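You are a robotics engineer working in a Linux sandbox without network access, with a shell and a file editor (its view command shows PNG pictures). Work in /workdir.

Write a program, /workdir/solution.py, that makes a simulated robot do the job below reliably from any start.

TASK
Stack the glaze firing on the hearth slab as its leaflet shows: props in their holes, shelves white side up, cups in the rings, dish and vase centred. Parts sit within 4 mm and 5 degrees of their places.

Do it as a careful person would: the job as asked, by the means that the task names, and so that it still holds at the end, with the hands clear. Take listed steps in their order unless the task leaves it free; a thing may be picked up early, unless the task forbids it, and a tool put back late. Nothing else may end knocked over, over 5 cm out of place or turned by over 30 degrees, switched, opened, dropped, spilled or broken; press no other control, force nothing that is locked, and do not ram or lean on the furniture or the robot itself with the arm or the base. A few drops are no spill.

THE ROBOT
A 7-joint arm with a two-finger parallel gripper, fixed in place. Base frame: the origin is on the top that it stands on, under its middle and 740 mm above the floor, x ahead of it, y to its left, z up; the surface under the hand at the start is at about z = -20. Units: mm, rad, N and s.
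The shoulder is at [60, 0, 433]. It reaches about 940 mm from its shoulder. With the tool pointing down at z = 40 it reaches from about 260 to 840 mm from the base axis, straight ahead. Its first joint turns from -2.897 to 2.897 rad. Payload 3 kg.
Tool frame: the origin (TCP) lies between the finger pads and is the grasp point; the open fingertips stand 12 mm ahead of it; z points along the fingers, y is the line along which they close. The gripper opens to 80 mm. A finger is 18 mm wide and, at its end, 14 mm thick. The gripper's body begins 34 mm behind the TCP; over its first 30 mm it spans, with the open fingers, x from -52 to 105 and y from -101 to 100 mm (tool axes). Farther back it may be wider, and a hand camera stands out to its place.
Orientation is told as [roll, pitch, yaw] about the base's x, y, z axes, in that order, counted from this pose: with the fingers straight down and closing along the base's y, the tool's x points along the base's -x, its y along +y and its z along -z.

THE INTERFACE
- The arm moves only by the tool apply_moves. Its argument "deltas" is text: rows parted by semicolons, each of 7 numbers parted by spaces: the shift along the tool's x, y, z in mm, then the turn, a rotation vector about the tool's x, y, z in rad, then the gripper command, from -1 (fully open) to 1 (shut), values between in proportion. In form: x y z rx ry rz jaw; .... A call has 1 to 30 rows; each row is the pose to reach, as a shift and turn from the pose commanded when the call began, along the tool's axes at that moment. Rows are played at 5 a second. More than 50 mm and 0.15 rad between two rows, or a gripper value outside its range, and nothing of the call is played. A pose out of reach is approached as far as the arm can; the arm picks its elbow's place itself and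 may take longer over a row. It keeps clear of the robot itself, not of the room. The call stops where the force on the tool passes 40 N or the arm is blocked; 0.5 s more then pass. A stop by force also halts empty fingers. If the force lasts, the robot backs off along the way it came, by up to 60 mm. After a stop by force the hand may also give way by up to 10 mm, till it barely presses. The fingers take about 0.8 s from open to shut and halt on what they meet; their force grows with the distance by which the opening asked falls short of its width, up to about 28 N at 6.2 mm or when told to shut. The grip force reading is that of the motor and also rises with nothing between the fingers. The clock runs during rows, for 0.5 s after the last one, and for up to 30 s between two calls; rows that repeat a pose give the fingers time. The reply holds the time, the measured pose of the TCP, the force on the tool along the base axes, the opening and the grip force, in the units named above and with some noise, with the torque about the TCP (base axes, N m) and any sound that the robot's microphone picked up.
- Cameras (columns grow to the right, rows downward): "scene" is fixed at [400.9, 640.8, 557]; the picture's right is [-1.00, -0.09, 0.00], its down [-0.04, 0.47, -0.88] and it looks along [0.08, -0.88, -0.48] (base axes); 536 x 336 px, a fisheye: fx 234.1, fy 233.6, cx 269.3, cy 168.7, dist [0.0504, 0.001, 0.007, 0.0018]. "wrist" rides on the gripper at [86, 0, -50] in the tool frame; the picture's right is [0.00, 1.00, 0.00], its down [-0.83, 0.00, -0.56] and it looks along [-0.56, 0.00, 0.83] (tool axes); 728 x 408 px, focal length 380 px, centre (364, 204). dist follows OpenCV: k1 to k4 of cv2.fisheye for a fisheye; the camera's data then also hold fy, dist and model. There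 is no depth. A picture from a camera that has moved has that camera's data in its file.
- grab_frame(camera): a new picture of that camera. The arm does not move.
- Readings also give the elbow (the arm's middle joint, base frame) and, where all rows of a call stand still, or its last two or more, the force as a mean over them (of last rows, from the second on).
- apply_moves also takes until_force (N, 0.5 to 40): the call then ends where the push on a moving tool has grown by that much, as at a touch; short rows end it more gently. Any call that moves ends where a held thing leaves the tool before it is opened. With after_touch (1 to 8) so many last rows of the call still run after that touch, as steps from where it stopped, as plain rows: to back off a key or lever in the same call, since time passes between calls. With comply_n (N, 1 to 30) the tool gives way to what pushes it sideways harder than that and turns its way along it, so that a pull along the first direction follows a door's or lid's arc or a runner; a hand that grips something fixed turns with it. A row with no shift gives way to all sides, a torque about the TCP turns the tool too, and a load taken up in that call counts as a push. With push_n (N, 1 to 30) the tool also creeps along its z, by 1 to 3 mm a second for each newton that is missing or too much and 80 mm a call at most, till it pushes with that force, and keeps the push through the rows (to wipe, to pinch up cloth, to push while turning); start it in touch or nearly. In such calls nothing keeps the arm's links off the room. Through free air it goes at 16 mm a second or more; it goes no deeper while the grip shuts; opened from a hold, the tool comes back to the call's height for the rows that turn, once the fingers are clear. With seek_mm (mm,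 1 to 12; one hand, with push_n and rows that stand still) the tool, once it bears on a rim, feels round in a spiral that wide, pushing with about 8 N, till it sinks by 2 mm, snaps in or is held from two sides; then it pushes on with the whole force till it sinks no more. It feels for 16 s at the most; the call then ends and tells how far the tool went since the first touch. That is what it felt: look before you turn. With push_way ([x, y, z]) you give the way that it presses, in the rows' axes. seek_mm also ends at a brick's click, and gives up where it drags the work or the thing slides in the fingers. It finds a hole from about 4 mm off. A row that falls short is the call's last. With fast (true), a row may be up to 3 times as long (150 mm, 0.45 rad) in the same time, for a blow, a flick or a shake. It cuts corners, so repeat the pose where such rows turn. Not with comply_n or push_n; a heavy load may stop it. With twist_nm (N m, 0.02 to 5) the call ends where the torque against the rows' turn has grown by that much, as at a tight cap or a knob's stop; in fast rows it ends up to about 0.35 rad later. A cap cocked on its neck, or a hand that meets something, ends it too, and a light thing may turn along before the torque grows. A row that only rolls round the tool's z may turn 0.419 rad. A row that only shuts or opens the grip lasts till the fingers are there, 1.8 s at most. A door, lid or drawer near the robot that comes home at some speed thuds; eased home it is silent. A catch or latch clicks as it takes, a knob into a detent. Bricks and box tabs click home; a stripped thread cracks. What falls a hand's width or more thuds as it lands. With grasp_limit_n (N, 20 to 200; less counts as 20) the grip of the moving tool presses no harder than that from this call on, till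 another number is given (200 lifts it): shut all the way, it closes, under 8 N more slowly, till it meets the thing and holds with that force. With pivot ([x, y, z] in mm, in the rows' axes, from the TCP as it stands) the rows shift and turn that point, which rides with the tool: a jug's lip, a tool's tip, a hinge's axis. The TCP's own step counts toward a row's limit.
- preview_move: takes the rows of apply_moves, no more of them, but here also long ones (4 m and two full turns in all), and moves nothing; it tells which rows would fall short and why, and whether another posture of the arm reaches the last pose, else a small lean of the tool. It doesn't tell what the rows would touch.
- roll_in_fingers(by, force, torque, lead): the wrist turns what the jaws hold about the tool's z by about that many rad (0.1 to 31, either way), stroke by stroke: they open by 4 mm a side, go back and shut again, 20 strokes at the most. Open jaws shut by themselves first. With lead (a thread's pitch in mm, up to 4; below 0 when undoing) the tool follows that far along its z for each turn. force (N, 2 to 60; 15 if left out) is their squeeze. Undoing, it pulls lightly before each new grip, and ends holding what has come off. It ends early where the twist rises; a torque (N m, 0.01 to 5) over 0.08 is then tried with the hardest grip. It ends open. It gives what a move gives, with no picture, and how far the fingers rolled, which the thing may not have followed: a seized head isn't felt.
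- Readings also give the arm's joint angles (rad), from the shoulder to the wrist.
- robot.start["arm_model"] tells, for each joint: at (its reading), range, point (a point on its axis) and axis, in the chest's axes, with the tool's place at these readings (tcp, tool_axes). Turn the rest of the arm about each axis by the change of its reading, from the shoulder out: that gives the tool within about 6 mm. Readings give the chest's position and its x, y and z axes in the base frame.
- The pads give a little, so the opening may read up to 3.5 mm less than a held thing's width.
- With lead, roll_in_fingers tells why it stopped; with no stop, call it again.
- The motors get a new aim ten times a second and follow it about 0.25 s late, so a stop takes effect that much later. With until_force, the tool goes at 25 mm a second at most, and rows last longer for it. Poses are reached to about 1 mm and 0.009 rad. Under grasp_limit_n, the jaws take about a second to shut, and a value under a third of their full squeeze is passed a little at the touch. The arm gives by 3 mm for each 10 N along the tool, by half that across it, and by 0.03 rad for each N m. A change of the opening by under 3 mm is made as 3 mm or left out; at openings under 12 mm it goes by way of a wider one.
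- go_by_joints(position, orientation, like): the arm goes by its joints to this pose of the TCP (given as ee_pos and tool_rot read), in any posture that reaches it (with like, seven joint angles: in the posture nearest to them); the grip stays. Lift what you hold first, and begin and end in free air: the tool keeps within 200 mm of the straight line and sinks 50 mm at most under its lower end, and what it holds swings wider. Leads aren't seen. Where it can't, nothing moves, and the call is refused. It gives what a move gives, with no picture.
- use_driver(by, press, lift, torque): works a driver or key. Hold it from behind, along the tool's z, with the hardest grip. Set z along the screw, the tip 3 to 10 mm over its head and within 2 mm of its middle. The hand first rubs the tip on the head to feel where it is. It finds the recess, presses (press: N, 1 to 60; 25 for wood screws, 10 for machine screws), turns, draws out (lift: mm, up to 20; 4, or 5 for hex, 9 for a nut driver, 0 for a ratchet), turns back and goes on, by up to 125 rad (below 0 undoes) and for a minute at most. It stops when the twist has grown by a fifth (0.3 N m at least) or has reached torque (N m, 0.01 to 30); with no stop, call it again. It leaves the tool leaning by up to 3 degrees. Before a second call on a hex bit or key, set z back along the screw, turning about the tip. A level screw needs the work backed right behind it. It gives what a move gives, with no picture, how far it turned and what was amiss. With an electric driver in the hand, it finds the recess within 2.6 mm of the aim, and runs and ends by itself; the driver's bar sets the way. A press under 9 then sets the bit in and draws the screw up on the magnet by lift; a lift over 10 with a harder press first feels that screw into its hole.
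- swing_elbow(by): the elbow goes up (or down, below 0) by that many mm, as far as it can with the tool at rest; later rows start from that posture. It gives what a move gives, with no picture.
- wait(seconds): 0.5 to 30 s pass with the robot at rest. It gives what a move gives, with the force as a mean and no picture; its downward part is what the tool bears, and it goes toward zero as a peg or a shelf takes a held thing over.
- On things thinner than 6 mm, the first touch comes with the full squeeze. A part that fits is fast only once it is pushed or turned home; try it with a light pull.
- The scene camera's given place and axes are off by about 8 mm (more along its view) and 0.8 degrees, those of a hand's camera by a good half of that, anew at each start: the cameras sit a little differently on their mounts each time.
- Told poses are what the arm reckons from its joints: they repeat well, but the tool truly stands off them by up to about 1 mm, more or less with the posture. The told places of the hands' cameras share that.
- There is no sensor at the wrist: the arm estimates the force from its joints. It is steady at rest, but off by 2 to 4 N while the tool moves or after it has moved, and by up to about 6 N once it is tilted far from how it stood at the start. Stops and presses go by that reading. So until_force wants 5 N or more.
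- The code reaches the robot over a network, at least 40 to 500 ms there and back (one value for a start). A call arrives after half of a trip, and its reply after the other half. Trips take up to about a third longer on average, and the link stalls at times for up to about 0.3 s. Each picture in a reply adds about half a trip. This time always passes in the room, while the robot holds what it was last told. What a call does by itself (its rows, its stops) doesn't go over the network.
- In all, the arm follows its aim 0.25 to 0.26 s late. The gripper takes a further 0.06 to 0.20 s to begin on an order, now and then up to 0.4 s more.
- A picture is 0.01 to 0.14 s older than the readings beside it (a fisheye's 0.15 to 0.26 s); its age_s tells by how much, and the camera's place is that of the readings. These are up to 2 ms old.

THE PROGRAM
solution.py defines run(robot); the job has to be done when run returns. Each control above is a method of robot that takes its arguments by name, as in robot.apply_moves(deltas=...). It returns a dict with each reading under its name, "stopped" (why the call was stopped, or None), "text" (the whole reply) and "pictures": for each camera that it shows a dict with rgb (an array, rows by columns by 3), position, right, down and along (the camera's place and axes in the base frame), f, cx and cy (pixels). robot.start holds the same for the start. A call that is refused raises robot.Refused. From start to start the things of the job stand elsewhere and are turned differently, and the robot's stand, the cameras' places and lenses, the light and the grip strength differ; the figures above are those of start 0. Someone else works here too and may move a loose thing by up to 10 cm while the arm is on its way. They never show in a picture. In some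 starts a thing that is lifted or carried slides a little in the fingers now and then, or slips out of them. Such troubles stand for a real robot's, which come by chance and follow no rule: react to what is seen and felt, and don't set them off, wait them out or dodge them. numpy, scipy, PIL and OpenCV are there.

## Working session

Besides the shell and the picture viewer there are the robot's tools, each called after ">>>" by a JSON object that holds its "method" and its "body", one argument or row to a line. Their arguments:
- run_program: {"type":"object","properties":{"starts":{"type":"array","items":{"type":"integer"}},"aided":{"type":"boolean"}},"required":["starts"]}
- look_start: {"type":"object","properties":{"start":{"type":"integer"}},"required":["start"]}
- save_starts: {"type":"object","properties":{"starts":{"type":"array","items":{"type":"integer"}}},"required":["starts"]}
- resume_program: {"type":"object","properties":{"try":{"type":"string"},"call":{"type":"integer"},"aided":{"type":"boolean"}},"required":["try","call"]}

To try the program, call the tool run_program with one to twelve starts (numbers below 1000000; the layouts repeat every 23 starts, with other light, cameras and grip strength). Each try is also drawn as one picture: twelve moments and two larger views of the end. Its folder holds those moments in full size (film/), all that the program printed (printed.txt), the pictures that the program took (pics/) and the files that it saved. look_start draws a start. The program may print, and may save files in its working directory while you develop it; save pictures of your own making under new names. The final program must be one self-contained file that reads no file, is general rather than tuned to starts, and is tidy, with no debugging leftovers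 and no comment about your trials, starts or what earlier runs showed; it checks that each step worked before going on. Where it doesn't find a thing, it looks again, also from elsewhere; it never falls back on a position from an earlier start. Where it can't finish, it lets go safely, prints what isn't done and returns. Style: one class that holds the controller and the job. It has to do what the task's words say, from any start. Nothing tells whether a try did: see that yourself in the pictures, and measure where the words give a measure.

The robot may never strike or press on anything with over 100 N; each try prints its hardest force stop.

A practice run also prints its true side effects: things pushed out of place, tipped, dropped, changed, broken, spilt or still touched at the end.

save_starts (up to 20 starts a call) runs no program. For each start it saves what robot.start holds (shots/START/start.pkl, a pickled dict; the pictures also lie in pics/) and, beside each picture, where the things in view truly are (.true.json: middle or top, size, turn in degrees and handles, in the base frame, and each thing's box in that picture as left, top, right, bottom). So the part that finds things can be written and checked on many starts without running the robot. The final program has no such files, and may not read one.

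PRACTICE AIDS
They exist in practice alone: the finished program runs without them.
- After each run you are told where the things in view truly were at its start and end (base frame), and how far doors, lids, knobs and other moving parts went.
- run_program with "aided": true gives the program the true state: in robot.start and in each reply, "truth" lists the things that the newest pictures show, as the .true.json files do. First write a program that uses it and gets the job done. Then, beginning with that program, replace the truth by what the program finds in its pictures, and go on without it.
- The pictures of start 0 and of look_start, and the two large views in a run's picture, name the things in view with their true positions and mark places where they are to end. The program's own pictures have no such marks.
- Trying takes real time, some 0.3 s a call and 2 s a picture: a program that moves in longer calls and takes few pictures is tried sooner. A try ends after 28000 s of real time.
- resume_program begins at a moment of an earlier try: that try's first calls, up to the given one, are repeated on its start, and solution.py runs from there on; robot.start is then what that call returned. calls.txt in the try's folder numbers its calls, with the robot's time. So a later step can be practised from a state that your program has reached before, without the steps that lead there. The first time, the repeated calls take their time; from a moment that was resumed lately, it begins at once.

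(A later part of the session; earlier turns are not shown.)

```bash
cd /workdir; ls; wc -l src/*; cat mk.sh; ls runs | tail -30
```

```text
mk.sh
pics
runs
shots
solution.py
src
src_v1
src_v2
src_v3
src_v4
src_v5
src_v6
src_v7
start0
tmp
   22 src/p0_head.py
  300 src/p1_geom.py
  279 src/p2_vision.py
  338 src/p2b_find.py
  417 src/p3_plan.py
  551 src/p4_ctrl.py
    2 src/p5_run.py
 1909 total
#!/bin/sh
cd /workdir; cat src/p0_head.py src/p1_geom.py src/p2_vision.py src/p2b_find.py src/p3_plan.py src/p4_ctrl.py ${@:-src/p5_run.py} > solution.py; python3 -c "import solution"
027_start109
027_start111
027_start112
027_start113
027_start114
027_start75
028_start112
028_start115
028_start116
028_start117
028_start118
028_start119
028_start120
028_start121
028_start122
028_start123
028_start124
028_start125
029_start118
029_start119
029_start126
029_start127
029_start128
029_start129
029_start130
029_start131
029_start132
029_start133
029_start134
029_start136
```

```bash
cd /workdir; cat src/p0_head.py src/p1_geom.py
```

```text
"""Stacks a glaze firing on the hearth slab, in the order that its leaflet shows.

The hand camera is calibrated on the slab's rings and holes, and the parts are found by
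fitting their outlines to several pictures. Every grasp and set-down is planned against a
model of the arm and the bench, and is looked at again before the job goes on.

Units are mm and rad. A pose is a position and a matrix whose columns are its axes. The
board's frame has x along the board towards the shelf racks and y towards the leaflet.
"""
import contextlib
import functools
import itertools
from types import SimpleNamespace as Record

import cv2
import numpy as np
from scipy import ndimage
from scipy.spatial.transform import Rotation

UP = np.array([0.0, 0.0, 1.0])
DEG = np.pi / 180

# ---------------------------------------------------------------- geometry


def norm(v):
    return np.sqrt(np.einsum("...i,...i", v, v))


def unit(v):
    return v / np.maximum(norm(v), 1e-9)[..., None]


def rot(axis, angle):
    """Rotation matrices about the x, y or z axis (0, 1, 2)."""
    c, s = np.cos(angle), np.sin(angle)
    i, j = (axis + 1) % 3, (axis + 2) % 3
    R = np.zeros(np.shape(angle) + (3, 3))
    R[..., axis, axis] = 1
    R[..., i, i], R[..., j, j], R[..., j, i], R[..., i, j] = c, c, s, -s
    return R


def turn(vector):
    return Rotation.from_rotvec(vector).as_matrix()


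def turn_of(R):
    return Rotation.from_matrix(R).as_rotvec()


def frame_along(axis):
    """Axes whose z is the given direction and whose x is level."""
    z = unit(np.asarray(axis, float))
    x = unit(np.cross(UP, z)) if abs(z[2]) < 0.99999 else np.array([1.0, 0, 0])
    x = unit(x - z * (x @ z))
    return np.column_stack([x, np.cross(z, x), z])


def heading(angle):
    return np.stack([np.cos(angle), np.sin(angle), np.zeros(np.shape(angle))], -1)


def tilt_of(axis):
    return np.arccos(np.clip(axis[..., 2], -1, 1))


def body(kind, pos, R, **more):
    return Record(kind=kind, pos=np.array(pos, float), R=np.array(R, float), **more)


def to_world(frame, points):
    return np.asarray(points, float) @ frame.R.T + frame.pos


def to_local(frame, points):
    return (np.asarray(points, float) - frame.pos) @ frame.R


def carried(frame, thing):
    """A thing given in a frame's axes, in the axes that this frame is given in."""
    return body(thing.kind, to_world(frame, thing.pos), frame.R @ thing.R)


def relative(frame, thing):
    return body(thing.kind, to_local(frame, thing.pos), frame.R.T @ thing.R)


def shifted(pose, by):
    return body(pose.kind, pose.pos + by, pose.R)


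def backed(tool, by):
    return shifted(tool, -by * tool.R[..., 2])


def inverse(pose, kind):
    return body(kind, -pose.pos @ pose.R, pose.R.T)


# ---------------------------------------------------------------- the kit and its bench

TABLE_Z, BOARD_Z, HOLDER_Z, SLAB_Z = -20.0, -8.0, -2.0, 17.0
SLAB_CORNERS = np.array([(100, 105, 0), (-100, 105, 0), (-100, -95, 0), (100, -95, 0)], float)
PEG, BARE_FOOT = 4.0, 9.0
HOLE_RADIUS, RING_RADIUS = 7.0, 22.1
SHELF_FLAT, COAT_FLAT, SHELF_HALF, SHELF_HOLE = 79.7, 76.5, 5.13, 6.3
HOLES = 64.0 * heading(np.radians([90, 210, 330]))
RINGS = 46.0 * heading(np.radians([30, 150, 270]))
RACK_X, RACK_YS, RACK_TILT = 285.0, (48.0, 133.0), 80 * DEG


def prop_profile(length):
    return [(0, 0), (3.5, 0), (6, PEG), (13.5, PEG), (13.5, length - PEG), (6, length - PEG),
            (3.5, length), (0, length)]


def centred(profile):
    profile = np.array(profile, float)
    return profile - [0, profile[:, 1].max() / 2]


# The round parts as (radius, height) from the middle of the foot over the rim, about their middle.
PROFILES = {
    "tall": centred(prop_profile(78)),
    "short": centred(prop_profile(53)),
    "cup": centred([(0, 0), (15.5, 0), (19.4, BARE_FOOT), (21.2, 13.3), (22.4, 39.4), (21.2, 41), (18.7, 41),
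                    (17.5, 39.4), (17, 30)]),
    "dish": centred([(0, 0), (18.3, 0), (27.0, 12), (28.7, 29.4), (25.5, 30), (24.1, 29.2), (23, 20)]),
    "vase": centred([(0, 0), (18.2, 0), (27.1, 18.5), (26.5, 40.7), (15.3, 65.5), (17.4, 81.3), (14, 82),
                     (12.4, 81.3), (11.5, 72)]),
}
RIMS = {"tall": (3, 4), "short": (3, 4), "cup": (1, 2, 7), "dish": (5,), "vase": (7,)}
PROPS = ("tall", "short")
HALF = {kind: profile[:, 1].max() for kind, profile in PROFILES.items()}
COUNTS = {"tall": 3, "short": 3, "cup": 3, "dish": 1, "vase": 1, "shelf": 2}


def radius_at(kind, height):
    """The outer radius of a round part at a height along its axis."""
    profile = PROFILES[kind]
    wall = profile[1:np.argmax(profile[:, 1]) + 1]
    return np.interp(height, wall[:, 1] + 1e-6 * np.arange(len(wall)), wall[:, 0])


def block(frame, low, high, name="furniture"):
    low, high = np.array(low, float), np.array(high, float)
    return body("block", to_world(frame, (low + high) / 2), frame.R, half=(high - low) / 2, name=name)


def furniture(board, slab):
    """The slab and all that stands fixed on and beside the bench, as blocks."""
    leaflet = body("frame", to_world(board, [0, 186, TABLE_Z]), board.R @ rot(0, -30 * DEG))
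    return [
        block(board, [-456, -252, -200], [1200, 420, TABLE_Z], "table"),
        block(board, [-400, -160, -60], [400, 160, BOARD_Z], "board"),
        block(board, [165, -150, -60], [375, -30, HOLDER_Z], "holder"),
        block(slab, SLAB_CORNERS[2] - 80 * UP, SLAB_CORNERS[0], "slab"),
        *[block(board, [RACK_X - 50, y - 33, -60], [RACK_X + 50, y + 6, 22], "rack") for y in RACK_YS],
        block(leaflet, [-435, 0, 0], [435, 30, 308], "leaflet"),
        block(board, [498, -190, -60], [700, 0, 8], "boxes"),
        block(board, [500, 45, -60], [700, 180, 58], "feeder"),
        block(board, [520, 180, -60], [1200, 420, 130], "twine"),
        block(board, [-1500, -300, -200], [-520, 1200, 400], "workbench"),
    ]


def distance(thing, points):
    """The signed distance from points to a block, a shelf or a round part."""
    p = to_local(thing, points)
    if thing.kind == "block":
        d = np.abs(p) - thing.half
        return norm(np.maximum(d, 0)) + np.minimum(np.maximum(np.maximum(d[..., 0], d[..., 1]), d[..., 2]), 0)
    x, y, z = np.abs(p[..., 0]), np.abs(p[..., 1]), p[..., 2]
    if thing.kind == "shelf":
        out, over = np.maximum(x, 0.5 * x + 0.866 * y) - SHELF_FLAT, np.abs(z) - SHELF_HALF
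    elif thing.kind in PROPS:
        peg = np.hypot(np.maximum(np.hypot(x, y) - 4, 0), np.maximum(np.abs(z) - HALF[thing.kind], 0))
        out, over = np.hypot(x, y) - 13.5, np.abs(z) - HALF[thing.kind] + PEG
        return np.minimum(peg, np.hypot(np.maximum(out, 0), np.maximum(over, 0))
                          + np.minimum(np.maximum(out, over), 0))
    else:
        out, over = np.hypot(x, y) - radius_at(thing.kind, z), np.abs(z) - HALF[thing.kind]
    return np.hypot(np.maximum(out, 0), np.maximum(over, 0)) + np.minimum(np.maximum(out, over), 0)


def skin(thing):
    """Points that cover a part's surface."""
    if thing.kind == "shelf":
        corners = SHELF_FLAT / 0.866 * heading((30 + 60 * np.arange(7)) * DEG)
        rim = np.concatenate([np.linspace(a, b, 7)[:-1] for a, b in zip(corners, corners[1:])])
        local = np.concatenate([rim + SHELF_HALF * UP, rim - SHELF_HALF * UP, rim[::2] * 0.65, rim[::6] * 0.3])
    else:
        half = HALF[thing.kind] - (PEG if thing.kind in PROPS else 0)
        circle = heading(np.arange(12) * 30 * DEG)
        heights = np.linspace(0.01 - half, half - 0.01, int(half / 8) + 2)
        local = np.concatenate([circle * radius_at(thing.kind, h) + h * UP for h in heights]
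                               + [np.outer([-1, 1], UP) * HALF[thing.kind]])
    return to_world(thing, local)


# ---------------------------------------------------------------- the arm

SHOULDER = np.array([60.0, 0.0, 433.0])
UPPER_ARM, FOREARM, WRIST = np.array([[82.5, 0, 316], [-82.5, 0, 384], [-88, 0, 207]])
JOINT_LOW = np.array([-2.0, -1.2, -2.8, 0.16, -2.8, -0.52, -3.58])
JOINT_HIGH = np.array([2.8, 1.67, 2.8, 2.9, 2.8, 3.05, 2.02])
STRETCHED = 0.56
TOOL_DOWN = np.diag([-1.0, 1.0, -1.0])
CAMERA_AT = np.array([86.0, 0.0, -50.0])
CAMERA_AXES = rot(1, -34.25 * DEG) @ rot(2, 90 * DEG)


def balls(xs, ys, zs, radius):
    return [(x, y, z, radius) for x in xs for y in ys for z in zs]


# Balls (x, y, z, radius) that cover the links, each in its own frame, and the hand in the tool's.
LINK_BALLS = [np.array(link, float) for link in (
    balls([0], [0, 55], [0], 57) + [(-40, 25, -50, 58), (-82, 0, -100, 58), (-82, 0, -190, 60)],
    [(0, -55, 0, 57), (-40, -25, 45, 58), (-82, 0, 100, 58)],
    [(0, 0, -220, 58), (0, 25, -180, 52), (0, 70, -130, 40), (0, 85, -70, 42), (0, 75, 0, 57)],
    [(0, 0, 0, 54), (-45, 0, 0, 52), (-88, 0, -35, 52), (-88, 0, 10, 50)])]
HAND_BALLS = np.array(
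    balls([-9, 9], np.linspace(-91, 91, 14), [-44], 10) + balls([-12, 12], np.linspace(-87, 87, 10), [-60], 14)
    + balls([-13, 13], np.linspace(-86, 86, 8), [-79], 16) + balls([0], [55, 75, 94], [-99], 12)
    + [(0, 0, -108, 36), (0, 0, -138, 48)] + balls([-24, 24], [-52, -78], [-123], 23)
    + balls([-40], [-7, 7], [-55, -76], 15) + [(95, 0, -63, 21), (70, 0, -78, 10), (48, 0, -88, 10)], float)
FINGER_BALLS = np.array([(x, y, z, 3) for x in (-6.5, 0, 6.5) for y, z in (
    (3, 9), (11, 9), (3, -2), (13, 1), (16, -6), (20, -14), (23, -22), (23, -31), (5, -14))], float)


def chain(q):
    """The frames (origin, axes) of the upper arm, forearm, forearm's end, wrist and tool."""
    R3 = rot(2, q[..., 0]) @ rot(1, q[..., 1]) @ rot(2, q[..., 2])
    R4 = R3 @ rot(1, q[..., 3])
    R5 = R4 @ rot(2, q[..., 4])
    R6 = R5 @ rot(1, q[..., 5])
    elbow = SHOULDER + R3 @ UPPER_ARM
    wrist = elbow + R4 @ FOREARM
    return (elbow, R3), (elbow, R4), (wrist, R5), (wrist, R6), (wrist + R6 @ WRIST, R6 @ rot(2, q[..., 6]))


def tool_at(q):
    return body("tool", *chain(q)[-1])


def postures(tool):
    """The arm's postures that give a pose of the tool, one for each of many angles of the last joint."""
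    q7 = np.linspace(JOINT_LOW[6], JOINT_HIGH[6], 140)
    R6 = tool.R @ rot(2, -q7)
    span = tool.pos - R6 @ WRIST - SHOULDER
    upper, fore = norm(UPPER_ARM), norm(FOREARM)
    bend = (norm(span) ** 2 - upper ** 2 - fore ** 2) / (2 * upper * fore)
    q4 = np.arccos(np.clip(bend, -1, 1)) + np.arctan2(82.5, 316) + np.arctan2(82.5, 384)
    in4, in6 = rot(1, -q4) @ UPPER_ARM + FOREARM, np.einsum("nji,nj->ni", R6, span)
    sine = -in6[:, 1] / in4[:, 0]
    ok = (np.abs(bend) < 1) & (np.abs(sine) < 1)
    q7, R6, q4, in4, in6, sine = (a[ok] for a in (q7, R6, q4, in4, in6, sine))
    found = []
    for q5 in (np.arcsin(sine), np.pi - np.arcsin(sine)):
        q6 = np.arctan2(in4[:, 0] * np.cos(q5), in4[:, 2]) - np.arctan2(in6[:, 0], in6[:, 2])
        R3 = R6 @ rot(1, -q6) @ rot(2, -q5) @ rot(1, -q4)
        q1, q3 = np.arctan2(R3[:, 1, 2], R3[:, 0, 2]), np.arctan2(R3[:, 2, 1], -R3[:, 2, 0])
        q2 = tilt_of(R3[:, :, 2])
        found += [np.c_[q1, q2, q3, q4, q5, q6, q7], np.c_[q1 + np.pi, -q2, q3 + np.pi, q4, q5, q6, q7]]
    middle = (JOINT_LOW + JOINT_HIGH) / 2
    q = (np.vstack(found) - middle + np.pi) % (2 * np.pi) - np.pi + middle
    return q[within_limits(q) & (np.abs(q[:, 2]) < 1.9)]


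def within_limits(q):
    return ((q > JOINT_LOW) & (q < JOINT_HIGH)).all(-1)


def follow(q, tool):
    """The posture that the least joint motion from q gives for a nearby pose, or None."""
    for _ in range(25):
        (elbow, R3), (_, R4), (wrist, R5), _, (tcp, R) = chain(q)
        miss = np.r_[tool.pos - tcp, 200 * turn_of(tool.R @ R.T)]
        if norm(miss) < 0.05:
            return q if within_limits(q) else None
        axes = np.array([UP, heading(q[0] + np.pi / 2), R3[:, 2], R3[:, 1], R4[:, 2], R5[:, 1], R[:, 2]])
        pivots = np.array([SHOULDER, SHOULDER, SHOULDER, elbow, wrist, wrist, tcp])
        J = np.hstack([np.cross(axes, tcp - pivots), 200 * axes]).T
        step = J.T @ np.linalg.solve(J @ J.T + 4 * np.eye(6), miss)
        q = q + step * min(1, 0.15 / np.abs(step).max())
    return None


def hand_balls(opening, load=None):
    """The balls of the hand and its fingers, with the surface of a load given in the tool's axes."""
    finger = FINGER_BALLS + [0, opening / 2, 0, 0]
    parts = [HAND_BALLS, finger, finger * [1, -1, 1, 1]]
    if load is not None:
        parts.append(np.pad(skin(load), ((0, 0), (0, 1))))
    return np.vstack(parts)


def gap(pos, R, cover, obstacles):
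    """For each of many poses, how far its balls keep from the obstacles (60 mm at the most)."""
    points = pos[..., None, :] + cover[:, :3] @ np.swapaxes(R, -1, -2)
    shape = points.shape[:-2]
    points = points.reshape(-1, len(cover), 3)
    middles = points.mean(1)
    extent = (norm(cover[:, :3] - cover[:, :3].mean(0)) + cover[:, 3]).max()
    least = np.full(len(points), 60.0)
    for thing in obstacles:
        near = distance(thing, middles) - extent < least
        if near.any():
            least[near] = np.minimum(least[near], (distance(thing, points[near]) - cover[:, 3]).min(1))
    return least.reshape(shape)


def arm_gap(q, obstacles):
    return np.min([gap(o, R, cover, obstacles) for (o, R), cover in zip(chain(q), LINK_BALLS)], 0)


def told_axes(picture):
    """The tool's axes that go with those of a hand camera's picture."""
    axes = np.column_stack([picture["right"], picture["down"], picture["along"]])
    return Rotation.from_matrix(axes @ CAMERA_AXES.T).as_matrix()
```

```bash
cd /workdir; cat src/p3_plan.py
```

```text
# ---------------------------------------------------------------- grasps and ways

GRIP_DEPTHS = {"tall": (14, 22, 32), "short": (13, 20), "cup": (16, 10, 5, 25, 33), "dish": (6, 10), "vase": (7, 50)}
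SLACK, STAND_OFF = 13.0, 70.0


def gripping(point, along, closing, short_by=0.0):
    return body("tool", point - short_by * along, np.column_stack([np.cross(closing, along), closing, along]))


@functools.lru_cache(None)
def grips(kind):
    """The ways to hold a part, best first: the tool in the part's axes, the width held and a cost."""
    found = []
    if kind == "shelf":
        corners = SHELF_FLAT / 0.866 * heading(np.arange(30, 360, 60) * DEG)
        for angle, side in itertools.product(np.radians([128, 135, 143, 150, 158, 165, 172, 180]), (1, -1)):
            edge = SHELF_FLAT / np.cos((angle + 30 * DEG) % (60 * DEG) - 30 * DEG)
            tool = gripping((edge - 22) * heading(angle), -heading(angle), side * UP)
            rays = to_local(tool, corners) - CAMERA_AT
            corner_shows = (unit(rays[np.argmin(norm(rays))]) @ CAMERA_AXES[:, 2]) > np.cos(21 * DEG)
            found.append(Record(tool=tool, width=2 * SHELF_HALF, cost=2 * abs(angle - 160 * DEG) + 2.2 * ~corner_shows))
        return sorted(found, key=lambda grip: grip.cost)
    part = body(kind, np.zeros(3), np.eye(3))
    pad = np.array([(x, 0, z) for x in np.linspace(-9, 9, 7) for z in np.linspace(-9, 12, 15)])
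    for depth, lean, short_by, side in itertools.product(
            GRIP_DEPTHS[kind], np.radians(np.arange(0, 141, 10)), (0, 4, 7, 9), (1, -1)):
        if kind == "cup" and depth > HALF[kind] and lean < 95 * DEG:
            continue
        if short_by > 7 and (kind not in PROPS or abs(lean - 80 * DEG) > 25 * DEG):
            continue
        along = -np.array([np.sin(lean), 0, np.cos(lean)])
        tool = gripping((HALF[kind] - depth) * UP, along, np.array([0.0, side, 0]), short_by)
        x, _, z = to_world(tool, pad).T
        width = 2 * np.sqrt(np.max((radius_at(kind, z) ** 2 - x ** 2) * (z < HALF[kind])))
        ways = backed(tool, np.linspace(0, 40, 6)[:, None])
        if gap(ways.pos, ways.R, hand_balls(width + SLACK), [part]).min() > 3:
            spare = depth - short_by * np.cos(lean) - PEG * (kind in PROPS)
            cost = 0.8 * lean + 0.02 * short_by ** 2 * np.sin(lean) + 0.12 * max(8 - spare, 0) + 0.01 * short_by
            if spare > -1:
                found.append(Record(tool=tool, width=width, cost=cost + 3 * (short_by > 7)))
    if kind in PROPS:  # end to end, by the shoulders beside its pegs
        found.append(Record(tool=gripping(np.zeros(3), heading(0), UP, 19), width=2 * (HALF[kind] - PEG), cost=6.0))
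    return sorted(found, key=lambda grip: grip.cost)


def turned_copies(thing, both_ends=False, degrees=10):
    """The poses in which a part looks the same."""
    turns = rot(2, np.arange(0, 360, 120 if thing.kind == "shelf" else degrees) * DEG)
    if both_ends and thing.kind in PROPS:
        turns = np.concatenate([turns, rot(0, np.pi) @ turns])
    return body(thing.kind, np.tile(thing.pos, (len(turns), 1)), thing.R @ turns)


def tools_on(copies, grip):
    return body("tool", copies.pos + copies.R @ grip.tool.pos, copies.R @ grip.tool.R)


def tipped_shelves(goal, grip, tip):
    """A shelf's poses with its far hole on the peg and the held side raised, as the wide hand may need."""
    poses = []
    for R in turned_copies(goal).R:
        near = unit(R @ grip.tool.pos)
        pivot = min(to_world(goal, HOLES - SHELF_HALF * UP), key=lambda hole: hole @ near) - 13.5 * near
        tipping = turn(np.cross(near, UP) * tip)
        poses.append((pivot + tipping @ (goal.pos - pivot), tipping @ R))
    return body("shelf", *zip(*poses))


def way_out(part, obstacles):
    """The shift that lifts a part off its place, as nearly straight up as its neighbours allow."""
    if part.kind == "shelf":
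        normal = part.R[:, 2]
        return 70 * unit(UP - normal * normal[2]) if abs(normal[2]) < 0.7 else 45 * UP
    ways = np.vstack([UP] + [unit(UP + k * heading(np.arange(12) * 30 * DEG)) for k in (0.4, 1.0)])
    steps = np.array([10, 25, 40, 55])[:, None, None]
    gaps = gap(steps * ways, np.eye(3), np.pad(skin(part), ((0, 0), (0, 1))), obstacles)
    return 55 * ways[np.argmax(np.minimum(gaps / [[4], [8], [10], [10]], 1).min(0) + 1.2 * ways[:, 2])]


def crowding(tools, width, opening, lift, obstacles, least):
    """A cost for how near the hand comes to things as it backs off open or lifts shut; inf at a touch."""
    back = backed(tools, np.array([0, 15, 32, 50, STAND_OFF])[:, None, None])
    up = shifted(tools, np.array([0.3, 0.65, 1])[:, None, None] * lift)
    cost = 0
    for fixed, ample in ((True, 6.0), (False, 11.0)):
        things = [thing for thing in obstacles if (thing.kind == "block") == fixed]
        room = np.minimum(gap(back.pos, tools.R, hand_balls(opening), things).min(0),
                          gap(up.pos, tools.R, hand_balls(width), things).min(0))
        cost = cost + np.where(room < least, np.inf, 3 * (np.maximum(ample - room, 0) / (ample - 2)) ** 2)
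    return cost


def strain(q):
    """A cost for postures near a joint's end, at full stretch or with the elbow far aside."""
    room = np.minimum(q - JOINT_LOW, JOINT_HIGH - q)
    return ((np.maximum(0.3 - room, 0) ** 2).sum(-1) * 12 + 8 * np.maximum(0.95 - q[..., 3], 0) ** 2
            + 0.5 * q[..., 2] ** 2 + 3 * np.maximum(0.3 - q[..., 1], 0) * np.abs(q[..., 2]))


def ranked_postures(tool, near, obstacles):
    """The postures for a pose that keep the arm clear, and their costs, best first."""
    q = postures(tool)
    q = q[q[:, 3] > STRETCHED]
    if not len(q):
        return q, np.zeros(0)
    room = arm_gap(q, obstacles)
    cost = strain(q) + 0.2 * norm(q - near) + 2 * (np.maximum(30 - room, 0) / 24) ** 2
    order = [i for i in np.argsort(cost) if room[i] > 6]
    return q[order], cost[order]


def best_stand(copies, grip, opening, lift, near, obstacles, limit, extra=0.0, least=2.0):
    """The cheapest way for the hand to be at one of a part's poses, with its postures there."""
    tools = tools_on(copies, grip)
    flange = norm(tools.pos - WRIST[2] * tools.R[..., 2] - SHOULDER)
    costs = extra + 0.6 * tilt_of(-tools.R[..., 2]) ** 2 * (copies.kind != "shelf")
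    chosen = np.flatnonzero((tools.R[:, 2, 2] < 0.1) & (flange < 806) & (costs < limit))
    if len(chosen):
        chosen = chosen[gap(tools.pos[chosen], tools.R[chosen], hand_balls(opening), obstacles) >= least]
    if not len(chosen):
        return None
    tools = body("tool", tools.pos[chosen], tools.R[chosen])
    costs = costs[chosen] + crowding(tools, grip.width, opening, lift, obstacles, least)
    best = None
    for i in np.argsort(costs):
        if costs[i] >= limit:
            break
        tool = body("tool", tools.pos[i], tools.R[i])
        for q, cost in list(zip(*ranked_postures(tool, near, obstacles)))[:12:4]:
            if costs[i] + cost >= limit:
                break
            ends = [follow(q, backed(tool, STAND_OFF)), follow(q, shifted(tool, lift))]
            if all(end is not None for end in ends) and arm_gap(np.array(ends), obstacles).min() > 6:
                limit = costs[i] + cost
                best = Record(tool=tool, q=q, q_back=ends[0], q_up=ends[1], lift=lift, opening=opening,
                              cost=limit, part=body(copies.kind, copies.pos[chosen[i]], copies.R[chosen[i]]))
    return best


def plan_take(part, grip, lift, near, obstacles, limit=np.inf):
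    if part.kind == "shelf":
        return plan_put(part, grip, near, obstacles, limit)
    return best_stand(turned_copies(part, both_ends=True), grip, grip.width + SLACK, lift, near, obstacles, limit)


def boxed_in(part, near, obstacles, limit=13.0):
    """Whether no grip gets at a part with the usual room to spare."""
    lift = way_out(part, obstacles)
    return not any(plan_take(part, grip, lift, near, obstacles, limit - grip.cost) for grip in grips(part.kind))


def ways_to_take(part, near, obstacles, limit=13.0):
    """The grips that get at a round part and the hand's stands for them, best first; tight ones if no other does."""
    lift = way_out(part, obstacles)
    takes = [(grip, plan_take(part, grip, lift, near, obstacles, limit - grip.cost)) for grip in grips(part.kind)]
    if not any(take for _, take in takes):
        copies = turned_copies(part, both_ends=True, degrees=3)
        takes = [(grip, best_stand(copies, grip, grip.width + 6, lift, near, obstacles, limit, least=0.7))
                 for grip in grips(part.kind)]
    return sorted((entry for entry in takes if entry[1]), key=lambda entry: entry[0].cost + entry[1].cost)


def plan_put(goal, grip, near, obstacles, limit=np.inf):
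    if goal.kind != "shelf":
        return best_stand(turned_copies(goal), grip, grip.width + 10, 45 * UP, near, obstacles, limit)
    if goal.R[2, 2] < 0.99:
        obstacles = [thing for thing in obstacles if thing.kind != "block" or thing.name != "rack"]
        return best_stand(turned_copies(goal), grip, grip.width + SLACK, way_out(goal, []), near, obstacles, limit)
    best = None
    for tip in np.radians([0, 2, 4, 6, 7.5, 9, 11]):
        opening = grip.width + 8 + 4 * SHELF_FLAT * np.sin(tip)
        best = best_stand(tipped_shelves(goal, grip, tip), grip, opening, 35 * UP, near, obstacles,
                          best.cost if best else limit, 14 * tip) or best
    return best


def plan_move(part, goal, near, obstacles, limit=np.inf):
    """The cheapest grip with which a part can be both taken and set at a goal, or None."""
    lift, best = way_out(part, obstacles), None
    for grip in grips(part.kind):
        if grip.cost >= limit:
            break
        take = plan_take(part, grip, lift, near, obstacles, limit - grip.cost)
        put = take and plan_put(goal, grip, take.q, obstacles, limit - grip.cost - take.cost)
        if put:
            best = Record(part=part, goal=goal, grip=grip, take=take, put=put, cost=grip.cost + take.cost + put.cost)
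            limit = best.cost - 0.15
    return best


def resting_places(kind, board, obstacles):
    """A round part's poses at the roomiest spots on the board: those standing, and those lying."""
    xs, ys = np.arange(-360, 361, 15.0), np.arange(-110, 111, 15.0)
    spots = to_world(board, np.stack(np.broadcast_arrays(xs, ys[:, None], BOARD_Z), -1).reshape(-1, 3))
    room = np.min([distance(thing, spots + 8 * UP) for thing in obstacles
                   if thing.kind != "block" or thing.name not in ("table", "board")], 0)
    merit = np.where(room > HALF[kind] + 12, np.minimum(room, 90) - 0.2 * norm(spots - SHOULDER), -np.inf)
    yaws = np.arange(0, 360, 30) * DEG if kind != "dish" else []
    standing, lying = [], []
    while np.isfinite(merit.max()) and len(standing) < 6:
        spot = spots[merit.argmax()]
        merit[norm(spots - spot) < 80] = -np.inf
        standing.append(body(kind, spot + HALF[kind] * UP, np.eye(3)))
        lying += [body(kind, spot + PROFILES[kind][:, 0].max() * UP, frame_along(heading(yaw))) for yaw in yaws]
    return standing, lying


def onward_grips(kind, goals, near, obstacles):
    """The grips with which a part can be set at one of the goals, each with the cost of that."""
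    found = []
    for grip in grips(kind):
        cost = 8.0
        for goal in goals:
            put = plan_put(goal, grip, near, obstacles, cost)
            cost = put.cost if put else cost
        if cost < 8:
            found.append((grip, grip.cost + cost))
    return sorted(found, key=lambda entry: entry[1])


def plan_detour(part, goals, board, near, obstacles, limit=26.0):
    """A move to a place on the board from which a part can go on to one of the goals, if any are given.

    The part is stood up if that serves. If not it is laid down: a prop for the goals, a pot for being stood up.
    """
    takes, best = ways_to_take(part, near, obstacles), None
    if not takes:
        return None
    standing, lying = resting_places(part.kind, board, obstacles if goals else obstacles + [part])
    for poses, aims in (standing, goals), (lying, goals if part.kind in PROPS or not goals else standing[:3]):
        onwards = onward_grips(part.kind, aims, near, obstacles)
        for tried, pose in enumerate(poses):
            if best and best.cost < 6 + 0.2 * tried:
                return best
            if np.all(np.less(pose_error(part, pose), (25, 20 * DEG))):
                continue
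            onward = np.inf if goals else 0.0
            spare = limit - takes[0][0].cost - takes[0][1].cost
            for grip, cost in onwards:
                take = plan_take(pose, grip, 55 * UP, near, obstacles, min(onward, spare) - cost)
                onward = take.cost + cost if take else onward
            for grip, take in takes if poses is standing else takes[:10]:
                put = plan_put(pose, grip, take.q, obstacles, limit - onward - grip.cost - take.cost)
                if put:
                    limit = onward + grip.cost + take.cost + put.cost
                    best = Record(part=part, goal=pose, grip=grip, take=take, put=put, cost=limit)
        if best and part.kind not in PROPS:
            break
    return best


def in_the_way(goal, parts):
    """The loose parts that a part would meet as it comes down to a goal, or that a shelf there would bury."""
    if goal.kind == "shelf":
        return [part for part in parts if norm((part.pos - goal.pos)[:2]) < 105 and part.pos[2] > SLAB_Z]
    way = np.vstack([skin(goal), skin(goal) + 40 * UP])
    return [part for part in parts if distance(part, way).min() < 4]


def without(part, things):
    return [thing for thing in things if thing is not part]


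def choose_move(goals, parts, fixed, board, near):
    """The next move of a part to one of the goals, by way of the board if need be, or None.

    Lying parts go first, since they leave the hand the least choice.
    """
    kind, options = goals[0].kind, []
    suited = sorted((part for part in parts if part.kind == kind),
                    key=lambda part: (abs(part.R[2, 2]) > 0.95, norm(part.pos - goals[0].pos)))
    for part in suited:
        obstacles, move = fixed + without(part, parts), None
        free = [goal for goal in goals if not in_the_way(goal, without(part, parts))]
        if not free or boxed_in(part, near, obstacles):
            continue
        for goal in free:
            move = plan_move(part, goal, near, obstacles, move.cost - 0.3 if move else 12) or move
        if kind != "shelf" and (not move or move.cost > 7):
            move = plan_detour(part, free, board, near, obstacles, move.cost - 1.5 if move else 22) or move
        if move and move.take.cost < 2.5 and kind != "shelf":
            return move
        options += [move] if move else []
    return min(options, key=lambda move: move.take.cost + 0.5 * move.cost, default=None)


def make_room(goals, parts, fixed, board, near):
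    """A move to the open board, for when none leads to the goals.

    First come parts that block the goals, then those that only a tight grasp can get out from between fixed things,
    then the neighbours of those that are wanted, and last the parts that box each other in.
    """
    wanted = [part for part in parts if part.kind == goals[0].kind]
    shelves = [part for part in parts if part.kind == "shelf"]
    apart = [min([np.inf] + [distance(part, other.pos) for part in without(other, wanted)]) for other in parts]
    neighbours = [parts[i] for i in np.argsort(apart) if apart[i] < 120]
    for part in itertools.chain(
            (part for goal in goals for part in in_the_way(goal, parts)),
            (part for part in wanted if boxed_in(part, near, fixed + without(part, shelves))),
            (part for part in neighbours if not boxed_in(part, near, fixed + without(part, parts))),
            (part for part in wanted + neighbours if boxed_in(part, near, fixed + without(part, parts)))):
        move = part.kind != "shelf" and plan_detour(part, [], board, near, fixed + without(part, parts))
        if move:
            return move
    return None


def plan_push(part, near, obstacles):
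    """A stroke of one open finger that shoves a part over its floor to where a grip gets at it, or None."""
    random, count, points, strokes = np.random.default_rng(0), 1500, skin(part), []
    R = turn(random.normal(0, 0.4, (count, 3)) * [1, 1, 0]) @ rot(2, random.uniform(0, 7, count)) @ TOOL_DOWN
    fingertips = 12 * R[..., 2] + random.choice([-47, 47], (count, 1)) * R[..., 1]
    hand = Record(tool=body("tool", np.zeros(3), np.eye(3)), width=80)
    bearings = np.arctan2(part.R[1, 2], part.R[0, 2]) + np.arange(8) * 45 * DEG
    for way, length in itertools.product(heading(bearings), (20, 35, 70)):
        path = np.outer(np.linspace(0, length, 6), way)
        room = gap(path + 5 * UP, np.eye(3), np.pad(points, ((0, 0), (0, 1))), obstacles)
        if room.min() < min(room[0] - 0.5, 2) or np.ptp(ground(part.pos + path, obstacles)) > 1:
            continue
        behind = part.pos - (((part.pos - points) @ way).max() + 16) * way
        pos = np.r_[behind[:2], points[:, 2].min() + 8] - fingertips
        free = gap(pos, R, hand_balls(80), [part]) > 3
        stroke = best_stand(body("tool", pos[free], R[free]), hand, 80, (length + 8) * way, near, obstacles, 10)
        if stroke:
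            rolling = abs(np.cross(way, part.R[:, 2])[2])
            strokes.append((stroke.cost + 0.02 * length + 3 * rolling, stroke, shifted(part, path[-1])))
    for _, stroke, end in sorted(strokes, key=lambda entry: entry[0]):
        if not boxed_in(end, near, obstacles):
            return Record(**{**vars(stroke), "part": part})
    return None


def choose_push(goals, parts, fixed, near):
    """A stroke that frees a boxed-in part which is wanted for the goals or blocks them, or None."""
    for part in parts:
        obstacles = fixed + without(part, parts)
        matters = part.kind == goals[0].kind or any(in_the_way(goal, [part]) for goal in goals)
        if matters and part.kind != "shelf" and boxed_in(part, near, obstacles):
            stroke = plan_push(part, near, obstacles)
            if stroke:
                return stroke
    return None


def route(start, goal, cover, obstacles, ceiling, area=None):
    """Postures that lead by straight joint motions to a goal, soon rising over the ceiling; or None.

    If an area is given, the tool goes no farther out of it than it is at the ends.
    """
    ends = np.array([start, goal])
    end_tools = tool_at(ends)

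    def rooms(q, tools):
        return np.array([gap(tools.pos, tools.R, cover, obstacles), arm_gap(q, obstacles),
                         gap(tools.pos, tools.R, cover, [ceiling])])

    def clear(a, b, ease):
        q = np.linspace(a, b, int(np.abs(a - b).max() / 0.035) + 3)
        tools = tool_at(q)
        if area and distance(area, tools.pos).max() > max(distance(area, end_tools.pos).max(), 0) + 8:
            return False
        way = np.minimum(norm(tools.pos[:, None] - end_tools.pos), 300 * norm(q[:, None] - ends) - 3)
        wanted = (end_rooms[:, None] - 2 + np.array([0.12, 0.05, 0.3])[:, None, None] * way * ease).min(2)
        return (rooms(q, tools) > np.minimum(wanted, np.array([[28], [16], [10]]) * ease)).all()

    def raised(q, lift):
        straight_up = follow(q, shifted(tool_at(q), 45 * lift * UP)) if area else None
        return q - 0.07 * lift * np.eye(7)[1] if straight_up is None else straight_up

    end_rooms = rooms(ends, end_tools)
    end_rooms -= 0.2 * np.abs(end_rooms)
    if clear(start, goal, 1.0):
        return [goal]
    random = np.random.default_rng(0)
    detours = [([0.5], [k]) for k in range(1, 9)] + [([0.08, 0.92], ks) for ks in itertools.product(range(9), repeat=2)]
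    detours.sort(key=lambda detour: np.mean(detour[1]) + 0.3 * len(detour[1]))
    for stray, (shares, lifts) in itertools.product((0, 0.1) if area else (0, 0.1, 0.2, 0.35, 0.5), detours):
        vias = start + np.outer(shares, goal - start) + random.normal(0, stray, (len(shares), 7))
        vias = np.array([raised(via, lift) for via, lift in zip(vias, lifts)])
        way = [start, *vias, goal]
        if within_limits(vias).all() and all(clear(a, b, 1 - 1.5 * stray) for a, b in zip(way, way[1:])):
            return way[1:]
    return None


def viewpoints(target, direction, reach, wide, near, cover, obstacles):
    """Postures from which the camera sees a target about as asked, best first.

    The camera is to look along a direction from so far off, with the picture's long side
    along the direction `wide` if one is given.
    """
    random, count = np.random.default_rng(1), 2500
    spread = random.uniform(0.2, 1, (count, 1))
    ray = unit(unit(np.array(direction, float)) + random.normal(0, 0.3, (count, 3)) * spread)
    far = reach * np.exp(random.normal(0, 0.2, (count, 1)) * spread)
    side = random.normal(size=(count, 3))
    if wide is not None:
        side = 0.4 * spread * side + np.outer(random.choice([-1, 1], count), wide)
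    down = unit(np.cross(ray, side))
    aside = random.normal(0, 0.12, (count, 3)) * spread * [1, 1.5, 0]
    R = np.stack([np.cross(down, ray), down, ray], -1) @ turn(aside - [0.06, 0, 0]) @ CAMERA_AXES.T
    pos = target - far * ray - R @ CAMERA_AT
    costs = (4 * norm(ray - unit(np.array(direction, float))) + 3 * np.abs(np.log(far[:, 0] / reach))
             + 2 * norm(aside) + 0.5 * (1 + R[:, 2, 2]))
    if wide is not None:
        costs += 2 * np.abs(down @ wide)
    costs[(norm(pos - WRIST[2] * R[..., 2] - SHOULDER) > 795) | (gap(pos, R, cover, obstacles) < 25)] = np.inf
    found = []
    for i in np.argsort(costs)[:np.isfinite(costs).sum()]:
        q, cost = ranked_postures(body("tool", pos[i], R[i]), near, obstacles)
        if len(q):
            found.append((costs[i] + 0.6 * cost[0] + 0.15 * norm(q[0] - near), q[0]))
        if len(found) >= 25:
            break
    return [q for _, q in sorted(found, key=lambda entry: entry[0])]
```

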